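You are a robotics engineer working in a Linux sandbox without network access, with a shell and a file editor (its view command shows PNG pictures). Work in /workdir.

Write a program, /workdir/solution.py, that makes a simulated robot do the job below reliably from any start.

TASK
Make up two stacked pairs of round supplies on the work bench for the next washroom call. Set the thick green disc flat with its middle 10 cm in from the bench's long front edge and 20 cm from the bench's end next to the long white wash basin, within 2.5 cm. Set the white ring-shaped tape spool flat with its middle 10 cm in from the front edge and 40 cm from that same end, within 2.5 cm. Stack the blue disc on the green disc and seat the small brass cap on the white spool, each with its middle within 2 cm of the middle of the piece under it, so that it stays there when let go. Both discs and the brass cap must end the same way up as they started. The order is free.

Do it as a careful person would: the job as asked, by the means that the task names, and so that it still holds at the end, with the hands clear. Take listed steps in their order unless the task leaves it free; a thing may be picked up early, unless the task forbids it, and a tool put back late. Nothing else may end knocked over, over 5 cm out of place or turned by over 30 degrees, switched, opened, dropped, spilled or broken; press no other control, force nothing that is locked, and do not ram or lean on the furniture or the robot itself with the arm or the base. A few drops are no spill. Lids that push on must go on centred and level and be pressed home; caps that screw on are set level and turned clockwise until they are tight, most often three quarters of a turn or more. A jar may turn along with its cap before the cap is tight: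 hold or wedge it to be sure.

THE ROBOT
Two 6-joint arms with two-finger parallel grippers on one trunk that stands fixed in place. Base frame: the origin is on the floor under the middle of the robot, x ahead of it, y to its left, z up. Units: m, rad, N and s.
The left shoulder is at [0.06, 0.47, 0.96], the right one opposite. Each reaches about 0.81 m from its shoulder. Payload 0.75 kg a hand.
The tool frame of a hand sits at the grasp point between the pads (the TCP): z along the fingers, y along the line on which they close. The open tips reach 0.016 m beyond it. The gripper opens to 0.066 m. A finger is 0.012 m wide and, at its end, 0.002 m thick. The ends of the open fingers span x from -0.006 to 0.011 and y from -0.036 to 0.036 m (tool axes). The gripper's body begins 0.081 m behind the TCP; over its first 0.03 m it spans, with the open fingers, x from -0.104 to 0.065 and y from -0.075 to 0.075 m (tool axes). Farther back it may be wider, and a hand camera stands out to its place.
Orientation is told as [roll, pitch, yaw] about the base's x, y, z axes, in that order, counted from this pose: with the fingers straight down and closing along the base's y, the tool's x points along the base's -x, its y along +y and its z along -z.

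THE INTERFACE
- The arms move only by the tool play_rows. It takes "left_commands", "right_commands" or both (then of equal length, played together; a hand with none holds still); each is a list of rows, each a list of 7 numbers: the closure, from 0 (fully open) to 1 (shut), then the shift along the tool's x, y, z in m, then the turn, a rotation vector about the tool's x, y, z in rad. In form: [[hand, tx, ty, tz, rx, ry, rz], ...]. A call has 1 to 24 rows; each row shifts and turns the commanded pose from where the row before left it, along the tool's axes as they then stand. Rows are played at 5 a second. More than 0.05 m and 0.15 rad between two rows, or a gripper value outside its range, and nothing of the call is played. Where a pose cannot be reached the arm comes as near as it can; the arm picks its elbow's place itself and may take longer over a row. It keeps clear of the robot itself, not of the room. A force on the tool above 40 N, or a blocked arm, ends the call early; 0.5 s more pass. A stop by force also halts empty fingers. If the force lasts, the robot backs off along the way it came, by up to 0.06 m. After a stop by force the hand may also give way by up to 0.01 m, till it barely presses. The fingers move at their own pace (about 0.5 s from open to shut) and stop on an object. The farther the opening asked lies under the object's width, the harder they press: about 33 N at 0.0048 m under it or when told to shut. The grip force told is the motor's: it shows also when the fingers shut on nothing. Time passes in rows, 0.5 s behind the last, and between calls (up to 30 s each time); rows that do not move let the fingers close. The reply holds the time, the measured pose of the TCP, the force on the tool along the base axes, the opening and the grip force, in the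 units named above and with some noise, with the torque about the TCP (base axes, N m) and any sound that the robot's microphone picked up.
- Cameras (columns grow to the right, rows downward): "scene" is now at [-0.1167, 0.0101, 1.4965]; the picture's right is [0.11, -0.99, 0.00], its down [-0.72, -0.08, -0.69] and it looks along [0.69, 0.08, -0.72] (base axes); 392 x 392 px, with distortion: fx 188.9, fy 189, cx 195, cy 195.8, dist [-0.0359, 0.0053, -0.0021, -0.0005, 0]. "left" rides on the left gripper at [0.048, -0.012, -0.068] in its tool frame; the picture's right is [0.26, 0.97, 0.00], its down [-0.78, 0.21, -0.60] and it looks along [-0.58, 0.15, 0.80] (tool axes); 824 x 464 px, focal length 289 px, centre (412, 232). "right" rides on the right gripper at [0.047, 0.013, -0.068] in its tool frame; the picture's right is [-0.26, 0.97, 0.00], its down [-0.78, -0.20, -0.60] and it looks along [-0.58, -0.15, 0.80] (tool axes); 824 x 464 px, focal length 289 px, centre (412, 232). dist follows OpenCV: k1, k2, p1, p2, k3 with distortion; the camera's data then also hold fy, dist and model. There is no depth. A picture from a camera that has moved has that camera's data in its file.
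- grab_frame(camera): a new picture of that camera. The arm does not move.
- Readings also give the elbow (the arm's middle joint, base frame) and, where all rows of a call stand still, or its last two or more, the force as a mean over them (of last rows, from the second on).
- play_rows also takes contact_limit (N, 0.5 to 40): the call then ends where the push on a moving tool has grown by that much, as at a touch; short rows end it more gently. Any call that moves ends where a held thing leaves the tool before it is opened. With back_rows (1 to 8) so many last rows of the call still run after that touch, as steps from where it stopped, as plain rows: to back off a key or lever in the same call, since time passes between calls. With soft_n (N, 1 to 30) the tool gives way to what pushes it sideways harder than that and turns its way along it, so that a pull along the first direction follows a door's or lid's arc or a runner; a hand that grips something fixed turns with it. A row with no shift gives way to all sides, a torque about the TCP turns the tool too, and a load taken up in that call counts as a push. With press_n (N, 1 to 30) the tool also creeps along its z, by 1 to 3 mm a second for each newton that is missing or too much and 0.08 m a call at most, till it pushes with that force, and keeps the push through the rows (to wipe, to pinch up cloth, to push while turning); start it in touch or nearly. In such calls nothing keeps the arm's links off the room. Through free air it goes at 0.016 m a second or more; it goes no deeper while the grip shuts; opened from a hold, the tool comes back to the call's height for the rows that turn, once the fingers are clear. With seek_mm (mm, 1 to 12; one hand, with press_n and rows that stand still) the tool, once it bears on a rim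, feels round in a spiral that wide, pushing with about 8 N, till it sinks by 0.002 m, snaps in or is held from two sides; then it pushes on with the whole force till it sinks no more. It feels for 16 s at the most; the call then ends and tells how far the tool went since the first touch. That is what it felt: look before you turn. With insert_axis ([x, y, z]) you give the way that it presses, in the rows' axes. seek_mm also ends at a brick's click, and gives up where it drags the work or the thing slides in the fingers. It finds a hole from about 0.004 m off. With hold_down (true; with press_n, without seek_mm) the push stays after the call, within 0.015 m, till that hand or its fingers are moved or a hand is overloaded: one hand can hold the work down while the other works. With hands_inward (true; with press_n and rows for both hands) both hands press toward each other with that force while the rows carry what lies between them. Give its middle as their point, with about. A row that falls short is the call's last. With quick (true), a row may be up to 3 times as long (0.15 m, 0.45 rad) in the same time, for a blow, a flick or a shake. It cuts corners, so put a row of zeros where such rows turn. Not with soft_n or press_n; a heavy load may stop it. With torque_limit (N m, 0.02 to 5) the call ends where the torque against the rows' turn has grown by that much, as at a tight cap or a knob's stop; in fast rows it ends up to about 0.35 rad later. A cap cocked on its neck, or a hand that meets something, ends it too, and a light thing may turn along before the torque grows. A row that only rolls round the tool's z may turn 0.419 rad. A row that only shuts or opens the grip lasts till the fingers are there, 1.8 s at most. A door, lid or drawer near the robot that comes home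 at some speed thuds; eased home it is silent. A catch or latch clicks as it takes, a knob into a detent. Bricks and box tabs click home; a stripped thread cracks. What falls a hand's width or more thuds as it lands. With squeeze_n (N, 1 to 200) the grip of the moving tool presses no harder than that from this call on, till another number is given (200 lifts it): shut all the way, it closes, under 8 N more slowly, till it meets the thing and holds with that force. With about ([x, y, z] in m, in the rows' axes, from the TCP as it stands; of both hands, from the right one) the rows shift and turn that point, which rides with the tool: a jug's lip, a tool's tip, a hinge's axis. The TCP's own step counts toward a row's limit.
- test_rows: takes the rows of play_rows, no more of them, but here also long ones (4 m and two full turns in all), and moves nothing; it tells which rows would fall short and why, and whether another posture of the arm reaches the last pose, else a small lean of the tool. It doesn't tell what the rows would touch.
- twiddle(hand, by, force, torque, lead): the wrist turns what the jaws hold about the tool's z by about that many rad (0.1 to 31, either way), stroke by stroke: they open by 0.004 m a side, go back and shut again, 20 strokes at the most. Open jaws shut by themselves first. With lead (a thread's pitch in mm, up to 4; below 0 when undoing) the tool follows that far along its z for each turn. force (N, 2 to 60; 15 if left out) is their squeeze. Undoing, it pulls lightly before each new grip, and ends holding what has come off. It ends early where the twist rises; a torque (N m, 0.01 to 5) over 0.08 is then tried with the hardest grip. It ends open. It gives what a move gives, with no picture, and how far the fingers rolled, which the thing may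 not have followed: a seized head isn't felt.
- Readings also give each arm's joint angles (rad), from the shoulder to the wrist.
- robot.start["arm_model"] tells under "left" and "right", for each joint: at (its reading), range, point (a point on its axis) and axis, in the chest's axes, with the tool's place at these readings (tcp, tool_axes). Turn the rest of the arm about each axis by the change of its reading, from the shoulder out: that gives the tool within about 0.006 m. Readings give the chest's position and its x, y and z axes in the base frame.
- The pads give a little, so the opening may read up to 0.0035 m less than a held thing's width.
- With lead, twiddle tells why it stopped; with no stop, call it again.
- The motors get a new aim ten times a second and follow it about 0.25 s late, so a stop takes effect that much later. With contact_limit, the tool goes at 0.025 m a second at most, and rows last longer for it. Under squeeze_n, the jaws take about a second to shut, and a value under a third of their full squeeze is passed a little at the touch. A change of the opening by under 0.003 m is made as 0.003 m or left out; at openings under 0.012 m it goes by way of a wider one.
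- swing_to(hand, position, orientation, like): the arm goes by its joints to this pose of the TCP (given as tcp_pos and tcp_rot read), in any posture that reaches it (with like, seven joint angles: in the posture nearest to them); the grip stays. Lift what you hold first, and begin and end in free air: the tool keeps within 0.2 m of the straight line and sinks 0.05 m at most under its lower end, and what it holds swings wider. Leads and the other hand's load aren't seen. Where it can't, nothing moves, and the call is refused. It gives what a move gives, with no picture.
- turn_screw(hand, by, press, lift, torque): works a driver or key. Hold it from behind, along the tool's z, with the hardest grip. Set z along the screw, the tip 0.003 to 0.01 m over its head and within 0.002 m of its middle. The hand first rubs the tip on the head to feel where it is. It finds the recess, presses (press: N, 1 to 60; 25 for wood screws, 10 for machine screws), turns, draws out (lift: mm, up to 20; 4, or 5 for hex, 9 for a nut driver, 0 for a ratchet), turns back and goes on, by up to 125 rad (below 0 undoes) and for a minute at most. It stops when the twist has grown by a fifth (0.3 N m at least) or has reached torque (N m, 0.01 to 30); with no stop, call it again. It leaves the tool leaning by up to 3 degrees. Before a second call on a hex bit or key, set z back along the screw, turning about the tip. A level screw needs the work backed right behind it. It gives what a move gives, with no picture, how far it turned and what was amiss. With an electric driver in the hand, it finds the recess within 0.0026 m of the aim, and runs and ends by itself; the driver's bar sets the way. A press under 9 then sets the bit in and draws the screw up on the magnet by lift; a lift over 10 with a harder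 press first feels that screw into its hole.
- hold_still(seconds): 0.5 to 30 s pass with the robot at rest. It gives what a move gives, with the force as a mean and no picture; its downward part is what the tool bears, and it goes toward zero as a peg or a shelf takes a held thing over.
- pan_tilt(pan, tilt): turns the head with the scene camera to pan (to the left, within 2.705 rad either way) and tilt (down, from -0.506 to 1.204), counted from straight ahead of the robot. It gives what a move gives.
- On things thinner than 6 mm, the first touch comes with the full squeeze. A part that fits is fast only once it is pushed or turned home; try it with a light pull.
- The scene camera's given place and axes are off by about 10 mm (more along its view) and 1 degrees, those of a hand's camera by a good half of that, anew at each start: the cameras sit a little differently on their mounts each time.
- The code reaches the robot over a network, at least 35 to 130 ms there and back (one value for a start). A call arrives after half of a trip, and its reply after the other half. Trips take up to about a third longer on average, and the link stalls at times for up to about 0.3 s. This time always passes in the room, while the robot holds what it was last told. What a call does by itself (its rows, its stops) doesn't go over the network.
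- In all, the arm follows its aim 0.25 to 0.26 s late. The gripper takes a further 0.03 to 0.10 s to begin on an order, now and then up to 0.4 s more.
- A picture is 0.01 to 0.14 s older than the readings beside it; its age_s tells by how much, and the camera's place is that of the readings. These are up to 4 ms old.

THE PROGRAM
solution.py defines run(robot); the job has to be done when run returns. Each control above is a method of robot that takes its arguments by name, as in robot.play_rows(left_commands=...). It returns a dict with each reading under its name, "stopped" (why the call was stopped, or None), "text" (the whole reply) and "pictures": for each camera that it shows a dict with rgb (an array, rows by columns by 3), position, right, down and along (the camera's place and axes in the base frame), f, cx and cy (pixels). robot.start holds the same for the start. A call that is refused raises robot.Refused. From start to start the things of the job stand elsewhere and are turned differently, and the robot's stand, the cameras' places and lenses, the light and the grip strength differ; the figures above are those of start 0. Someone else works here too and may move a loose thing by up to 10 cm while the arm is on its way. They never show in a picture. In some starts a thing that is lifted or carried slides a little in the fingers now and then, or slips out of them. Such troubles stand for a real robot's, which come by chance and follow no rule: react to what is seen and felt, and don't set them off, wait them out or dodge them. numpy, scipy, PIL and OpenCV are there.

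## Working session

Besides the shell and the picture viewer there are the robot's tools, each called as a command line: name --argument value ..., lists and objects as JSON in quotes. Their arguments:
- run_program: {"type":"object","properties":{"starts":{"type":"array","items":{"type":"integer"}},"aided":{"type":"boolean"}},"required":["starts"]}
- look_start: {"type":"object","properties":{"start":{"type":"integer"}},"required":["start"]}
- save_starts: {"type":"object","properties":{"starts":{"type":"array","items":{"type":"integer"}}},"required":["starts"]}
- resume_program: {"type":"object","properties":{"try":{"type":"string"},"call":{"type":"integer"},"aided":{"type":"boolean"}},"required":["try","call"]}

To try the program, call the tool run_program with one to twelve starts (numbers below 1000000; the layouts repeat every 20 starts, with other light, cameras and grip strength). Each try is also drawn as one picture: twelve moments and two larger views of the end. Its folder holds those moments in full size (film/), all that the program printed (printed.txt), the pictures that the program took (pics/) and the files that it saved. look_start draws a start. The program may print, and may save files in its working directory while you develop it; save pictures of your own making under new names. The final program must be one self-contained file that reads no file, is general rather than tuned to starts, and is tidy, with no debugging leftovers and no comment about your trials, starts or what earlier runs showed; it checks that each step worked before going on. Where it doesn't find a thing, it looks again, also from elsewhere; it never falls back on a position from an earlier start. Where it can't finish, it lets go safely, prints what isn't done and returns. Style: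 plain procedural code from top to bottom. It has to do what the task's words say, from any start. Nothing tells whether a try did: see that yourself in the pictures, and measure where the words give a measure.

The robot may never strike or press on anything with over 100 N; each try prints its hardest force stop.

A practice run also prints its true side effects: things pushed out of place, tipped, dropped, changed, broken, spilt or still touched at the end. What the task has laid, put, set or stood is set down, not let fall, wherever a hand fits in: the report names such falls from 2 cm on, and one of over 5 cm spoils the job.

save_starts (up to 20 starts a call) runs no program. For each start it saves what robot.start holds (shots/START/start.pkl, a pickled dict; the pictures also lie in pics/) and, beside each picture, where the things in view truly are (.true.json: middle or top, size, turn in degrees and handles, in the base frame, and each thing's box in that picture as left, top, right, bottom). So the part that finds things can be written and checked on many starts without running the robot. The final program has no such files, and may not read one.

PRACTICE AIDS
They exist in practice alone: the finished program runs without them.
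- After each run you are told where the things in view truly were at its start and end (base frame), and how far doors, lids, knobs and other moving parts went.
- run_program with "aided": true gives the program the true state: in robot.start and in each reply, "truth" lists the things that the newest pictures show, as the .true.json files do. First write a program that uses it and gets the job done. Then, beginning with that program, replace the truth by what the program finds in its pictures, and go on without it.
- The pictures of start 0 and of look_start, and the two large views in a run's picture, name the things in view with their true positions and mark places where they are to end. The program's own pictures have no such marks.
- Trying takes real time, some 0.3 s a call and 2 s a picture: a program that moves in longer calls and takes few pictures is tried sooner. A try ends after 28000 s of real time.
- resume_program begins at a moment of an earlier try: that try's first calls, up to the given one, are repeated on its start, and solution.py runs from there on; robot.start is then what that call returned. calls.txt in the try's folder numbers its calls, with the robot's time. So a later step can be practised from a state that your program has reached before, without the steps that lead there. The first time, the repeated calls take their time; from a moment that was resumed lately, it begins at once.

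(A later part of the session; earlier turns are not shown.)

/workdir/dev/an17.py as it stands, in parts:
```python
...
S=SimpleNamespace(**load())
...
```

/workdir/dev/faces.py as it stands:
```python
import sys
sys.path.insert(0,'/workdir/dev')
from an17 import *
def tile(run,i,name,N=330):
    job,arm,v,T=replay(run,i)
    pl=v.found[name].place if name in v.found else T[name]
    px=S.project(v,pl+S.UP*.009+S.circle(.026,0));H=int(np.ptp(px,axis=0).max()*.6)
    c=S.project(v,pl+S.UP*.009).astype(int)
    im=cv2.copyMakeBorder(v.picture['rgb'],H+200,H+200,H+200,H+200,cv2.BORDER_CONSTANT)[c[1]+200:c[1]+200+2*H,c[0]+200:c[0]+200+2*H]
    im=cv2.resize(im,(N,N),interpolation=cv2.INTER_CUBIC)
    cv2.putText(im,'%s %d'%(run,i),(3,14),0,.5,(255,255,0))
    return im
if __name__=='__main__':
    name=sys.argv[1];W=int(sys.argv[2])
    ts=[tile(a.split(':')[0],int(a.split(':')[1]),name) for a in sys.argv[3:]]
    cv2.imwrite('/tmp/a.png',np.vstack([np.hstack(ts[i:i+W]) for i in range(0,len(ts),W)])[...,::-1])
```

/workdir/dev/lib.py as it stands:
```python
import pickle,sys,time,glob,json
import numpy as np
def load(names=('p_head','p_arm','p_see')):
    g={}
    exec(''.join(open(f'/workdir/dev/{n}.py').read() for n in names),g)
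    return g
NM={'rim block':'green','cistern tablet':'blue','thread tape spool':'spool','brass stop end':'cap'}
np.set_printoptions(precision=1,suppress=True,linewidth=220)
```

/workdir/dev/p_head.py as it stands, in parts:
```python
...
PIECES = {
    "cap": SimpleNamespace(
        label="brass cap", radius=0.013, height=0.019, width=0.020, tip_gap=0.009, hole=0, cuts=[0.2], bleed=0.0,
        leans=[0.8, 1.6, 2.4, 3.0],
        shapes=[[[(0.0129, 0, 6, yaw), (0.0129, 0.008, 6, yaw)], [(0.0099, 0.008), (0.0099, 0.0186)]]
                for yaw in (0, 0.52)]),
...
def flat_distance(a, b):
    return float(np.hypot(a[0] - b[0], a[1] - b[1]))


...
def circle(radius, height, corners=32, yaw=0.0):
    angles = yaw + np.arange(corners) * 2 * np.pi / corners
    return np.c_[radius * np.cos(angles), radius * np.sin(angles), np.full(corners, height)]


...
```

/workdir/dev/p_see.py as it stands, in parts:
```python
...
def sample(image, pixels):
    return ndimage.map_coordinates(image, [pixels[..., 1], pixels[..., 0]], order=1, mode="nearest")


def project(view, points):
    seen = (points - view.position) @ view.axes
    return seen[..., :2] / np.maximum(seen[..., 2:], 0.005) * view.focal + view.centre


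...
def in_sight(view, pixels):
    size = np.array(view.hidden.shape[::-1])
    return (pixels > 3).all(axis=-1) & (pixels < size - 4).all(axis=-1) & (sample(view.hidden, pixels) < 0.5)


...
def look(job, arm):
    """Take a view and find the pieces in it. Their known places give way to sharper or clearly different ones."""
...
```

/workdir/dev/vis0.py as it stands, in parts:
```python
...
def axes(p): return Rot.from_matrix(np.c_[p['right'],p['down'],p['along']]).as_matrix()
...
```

View /tmp/a.png

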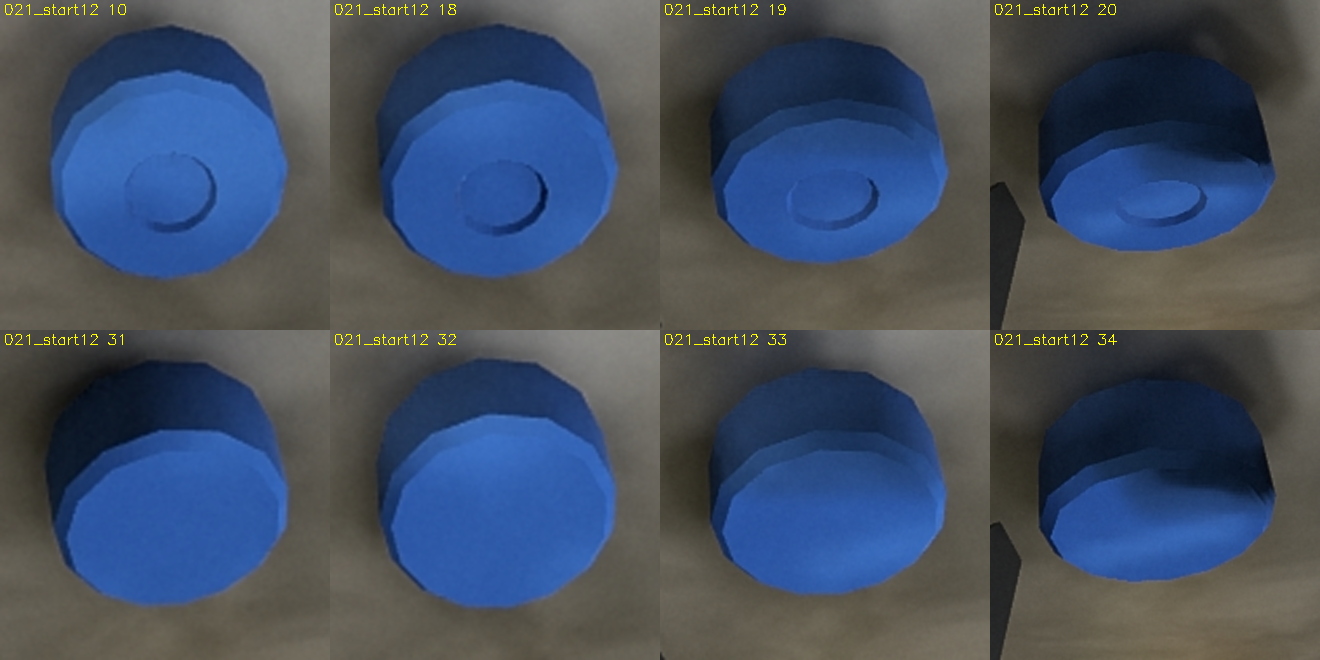

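```bash
cd /workdir; cat > /tmp/pick.py <<'EOF'
import sys,re,glob
name=sys.argv[1]
out=[]
for f in sorted(glob.glob('/workdir/runs/01[78]_*/trace.txt')):
    c=[int(m.group(1)) for l in open(f) for m in [re.search(r'LOOK (\d+).*\|%s \[[^\]]*\]\[[^\]]*\] (0\.9\d|1\.00) d[34]\b'%name,l)] if m]
    if c: out.append('%s:%d'%(f.split('/')[-2],c[0]))
print(' '.join(out[::2][:12]))
EOF
python3 dev/faces.py green 4 $(python3 /tmp/pick.py green); cp /tmp/a.png /tmp/g.png; python3 dev/faces.py blue 4 $(python3 /tmp/pick.py blue)
```

```text
(no output)
```

View /tmp/g.png

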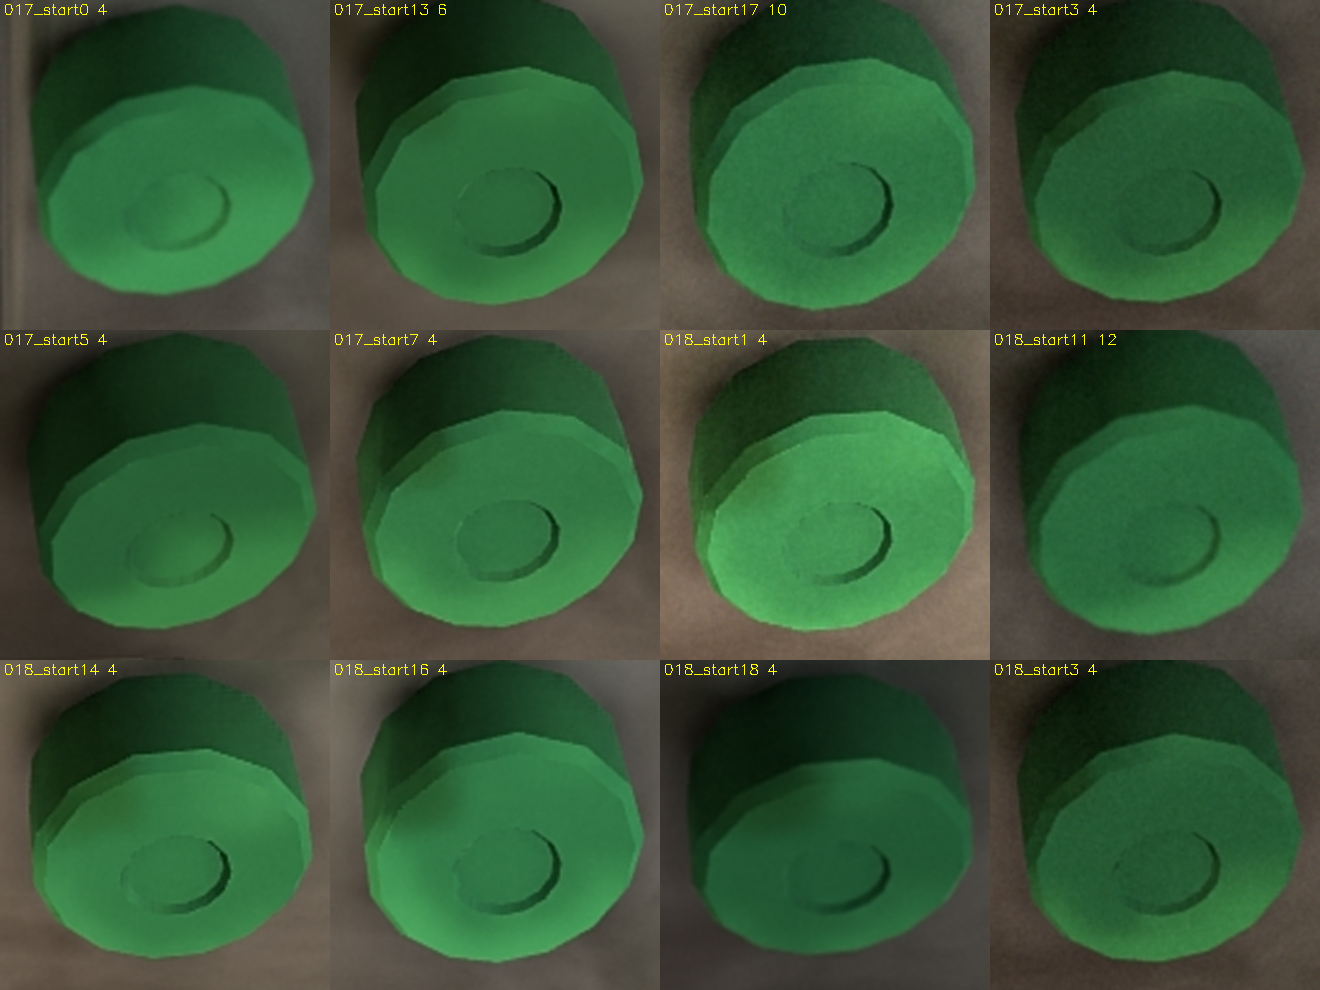

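View /tmp/a.png

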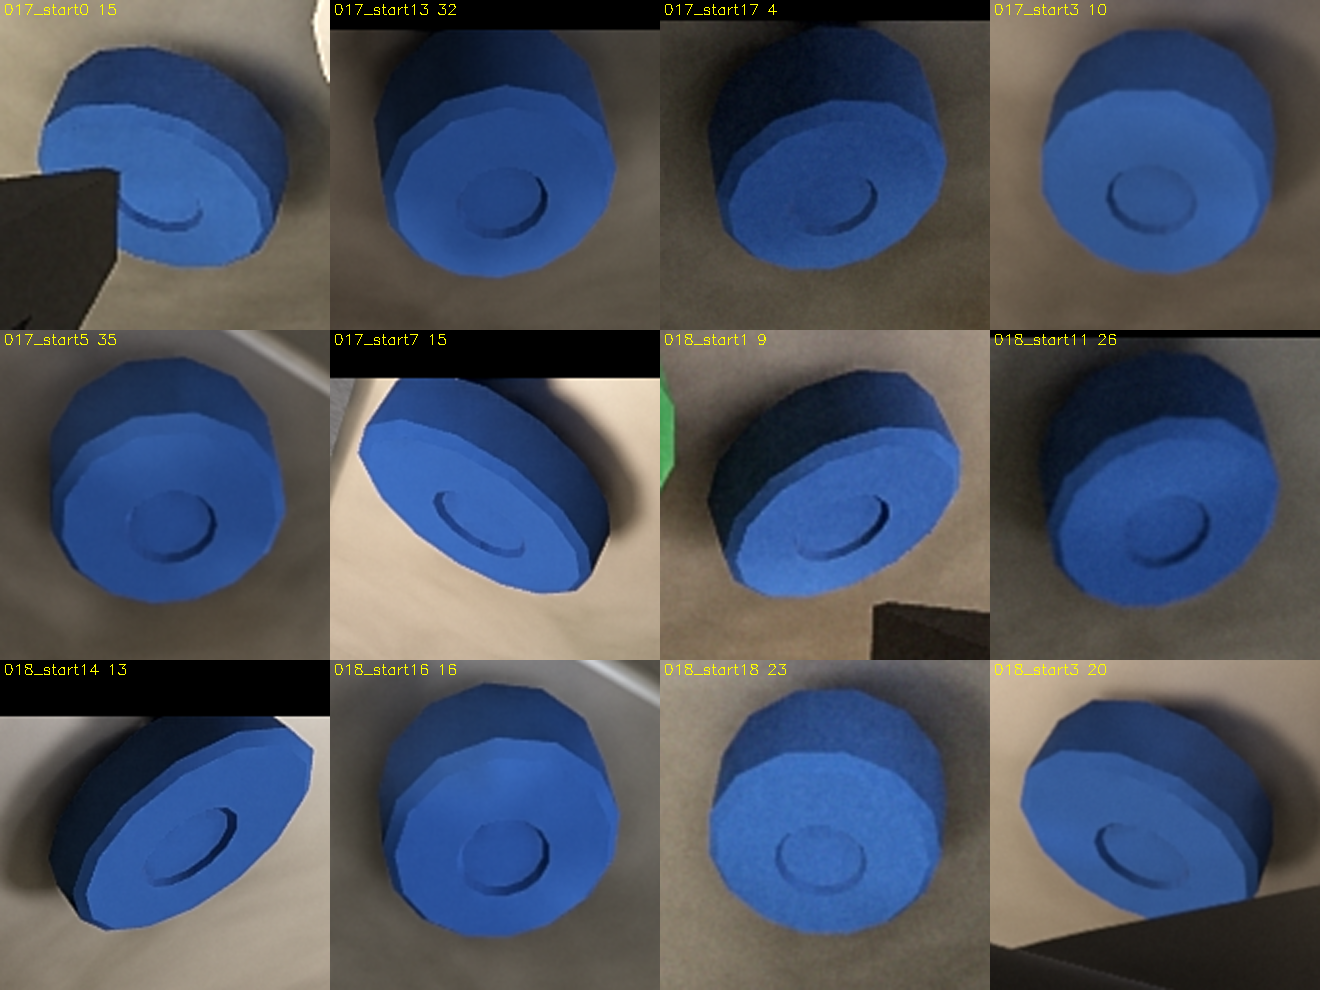

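```bash
cd /workdir; cat > dev/an24.py <<'EOF'
# dimple statistic on logged close views
import sys,pickle,glob,re
sys.path.insert(0,'/workdir/dev')
import numpy as np,cv2
from an17 import S,SimpleNamespace
from multiprocessing import Pool
def depth(view,name,fit):
    piece=S.PIECES[name]
    facing=fit.axes[:,2]@(view.position-fit.middle)/fit.distance
    rings=np.array([S.circle(r*piece.radius,np.sign(facing)*piece.height/2) for r in np.arange(0.1,0.66,0.025)])
    px=S.project(view,fit.middle+rings@fit.axes.T)
    view.hidden=view.fingers
    vis=S.in_sight(view,px).mean()
    light=S.sample(np.log(cv2.GaussianBlur(view.picture['rgb'].max(axis=2).astype(np.float32),(0,0),0.7)+10),px)
    out=[]
    for d in (4,5):
        valley=(np.minimum(light[:-2*d],light[2*d:])-light[d:-d]).max(axis=0)
        out+= [np.percentile(valley,70),np.percentile(valley,80),np.percentile(valley,90)]
    return facing,vis,out
def one(run):
    R=[]
    tr=open(run+'/trace.txt').read()
    for i,L in enumerate(pickle.load(open(run+'/log.pkl','rb'))):
        if not re.search(r'LOOK %d .*\|(blue|green) [^|\n]* d[2345]\b'%i,tr): continue
        arm,reading,places,doubts,last_seen,corner,along=pickle.loads(L['pre'])[:7]
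        if arm.held: continue
        class Rb:
            def grab_frame(s,camera): return {'pictures':{camera:L['p']}}
        job=SimpleNamespace(robot=Rb(),reading=reading,places=places,doubts=doubts,last_seen=last_seen,corner=corner,along=along,arms={arm.hand:arm})
        v=S.look(job,arm)
        for n in('blue','green'):
            if n in v.found and n in L['TT'] and v.found[n].distance<.22:
                if n=='green' and 'blue' in L['T'] and S.flat_distance(L['T']['blue'],L['T']['green'])<.04: continue
                f=v.found[n];R.append((run,i,n,L['TT'][n]['tilt'],f.distance,f.score,*depth(v,n,f)))
    return R
if __name__=='__main__':
    runs=sorted(glob.glob('/workdir/runs/021_*'))+sorted(glob.glob('/workdir/runs/01[78]_*'))
    with Pool(2) as p: R=sum(p.map(one,runs,1),[])
    pickle.dump(R,open('/tmp/dimple.pkl','wb'))
EOF
time python3 dev/an24.py; cat > /tmp/d2.py <<'EOF'
import pickle,numpy as np
np.set_printoptions(precision=3,suppress=True,linewidth=200)
R=pickle.load(open('/tmp/dimple.pkl','rb'))
for n,t in(('blue',0),('green',0),('blue',180)):
    Q=[r for r in R if r[2]==n and abs(r[3]-t)<5 and r[7]==1 and r[6]>.4]
    A=np.array([r[8] for r in Q]);print(n,t,len(Q));print(np.percentile(A,[0,1,5,50,95,100],axis=0))
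    if t==0:
        for r in sorted(Q,key=lambda r:r[8][4])[:6]: print('  ',r[0][-12:],r[1],np.array(r[4:8]),np.array(r[8]))
EOF
python3 /tmp/d2.py
```

```text
blue 0 346
[[0.07  0.097 0.138 0.079 0.104 0.147]
 [0.086 0.121 0.149 0.103 0.133 0.154]
 [0.112 0.137 0.173 0.128 0.159 0.187]
 [0.231 0.345 0.44  0.271 0.371 0.462]
 [0.437 0.576 0.722 0.482 0.637 0.756]
 [0.56  0.697 0.829 0.605 0.737 0.866]]
   /018_start17 6 [0.155 0.987 0.419 1.   ] [0.07  0.097 0.138 0.079 0.104 0.157]
   /018_start17 11 [0.189 0.993 0.518 1.   ] [0.072 0.097 0.202 0.085 0.113 0.212]
   /018_start18 23 [0.176 0.976 0.684 1.   ] [0.112 0.128 0.148 0.112 0.131 0.152]
   s/017_start0 36 [0.147 0.979 0.571 1.   ] [0.089 0.112 0.169 0.101 0.132 0.185]
   s/017_start8 36 [0.149 0.994 0.609 1.   ] [0.121 0.132 0.155 0.124 0.134 0.156]
   /018_start16 46 [0.153 0.993 0.628 1.   ] [0.124 0.134 0.149 0.125 0.136 0.148]
green 0 243
[[0.054 0.062 0.07  0.062 0.072 0.079]
 [0.069 0.098 0.122 0.075 0.121 0.142]
 [0.109 0.136 0.162 0.12  0.159 0.175]
 [0.187 0.265 0.384 0.213 0.288 0.404]
 [0.355 0.483 0.629 0.369 0.492 0.638]
 [0.531 0.626 0.77  0.551 0.695 0.78 ]]
   s/021_start5 17 [0.22  0.985 0.415 1.   ] [0.054 0.062 0.07  0.064 0.072 0.079]
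   s/021_start0 36 [0.218 0.992 0.531 1.   ] [0.073 0.085 0.119 0.094 0.108 0.14 ]
   s/021_start9 41 [0.22  0.984 0.466 1.   ] [0.083 0.097 0.118 0.109 0.12  0.139]
   s/017_start2 16 [0.21  0.987 0.559 1.   ] [0.096 0.1   0.126 0.115 0.122 0.147]
   s/017_start2 17 [0.178 0.987 0.454 1.   ] [0.098 0.117 0.128 0.119 0.129 0.146]
   s/018_start9 36 [0.191 0.922 0.499 1.   ] [0.103 0.112 0.141 0.118 0.13  0.148]
blue 180 89
[[-0.008 -0.003  0.    -0.01  -0.007 -0.001]
 [-0.001  0.001  0.003 -0.004 -0.001  0.003]
 [ 0.002  0.004  0.005  0.001  0.003  0.005]
 [ 0.007  0.009  0.012  0.007  0.009  0.011]
 [ 0.015  0.017  0.021  0.015  0.017  0.022]
 [ 0.024  0.041  0.052  0.02   0.051  0.064]]
real	3m3.329s
user	5m42.663s
sys	0m7.558s
```

```bash
cd /workdir; python3 - <<'EOF'
import pickle,json,glob
s=pickle.load(open('shots/0/start.pkl','rb'))
for h in('left','right'): print(h,s['arm_model'][h]['range'])
seen={}
for f in glob.glob('shots/*/pics/*.true.json')+glob.glob('shots/*/*.true.json'):
    d=json.load(open(f))
    for t in (d if isinstance(d,list) else d.get('things',d.get('truth',[]))):
        if 'basin' in t['name'] or 'sink' in t['name'] or 'bench' in t['name']: seen.setdefault((t['name'],f.split('/')[1]),t)
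for k in sorted(seen)[:14]: print(k,{a:b for a,b in seen[k].items() if a!='box'})
EOF
```

```text
left [[-3.05433, 3.05433], [-1.81514, 1.22173], [0.0, 0.0], [0.03491, 3.10669], [-3.05433, 3.05433], [-1.8326, 2.19911], [-3.05433, 3.05433]]
right [[-3.05433, 3.05433], [-1.81514, 1.22173], [0.0, 0.0], [0.03491, 3.10669], [-3.05433, 3.05433], [-1.8326, 2.19911], [-3.05433, 3.05433]]
('work bench', '19') {'name': 'work bench', 'top': [0.877, 0.5, 0.86], 'size': [1.58, 0.72], 'yaw': -90.0}
('work bench', '5') {'name': 'work bench', 'top': [0.877, 0.5, 0.86], 'size': [1.58, 0.72], 'yaw': -90.0}
('work bench', '7') {'name': 'work bench', 'top': [0.877, 0.5, 0.86], 'size': [1.58, 0.72], 'yaw': -90.0}
```

```bash
cd /workdir; ls shots/0 shots/0/pics; python3 - <<'EOF'
import cv2,numpy as np,glob
ims=[cv2.imread(glob.glob('shots/%d/pics/*scene.png'%i)[0])[60:300] for i in range(12)]
cv2.imwrite('/tmp/a.png',cv2.resize(np.vstack([np.hstack(ims[i:i+3]) for i in range(0,12,3)]),None,fx=1.3,fy=1.3,interpolation=cv2.INTER_CUBIC))
EOF
```

```text
shots/0:
pics
start.pkl

shots/0/pics:
000_left.json
000_left.png
000_left.true.json
000_right.json
000_right.png
000_right.true.json
000_scene.json
000_scene.png
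000_scene.true.json
```

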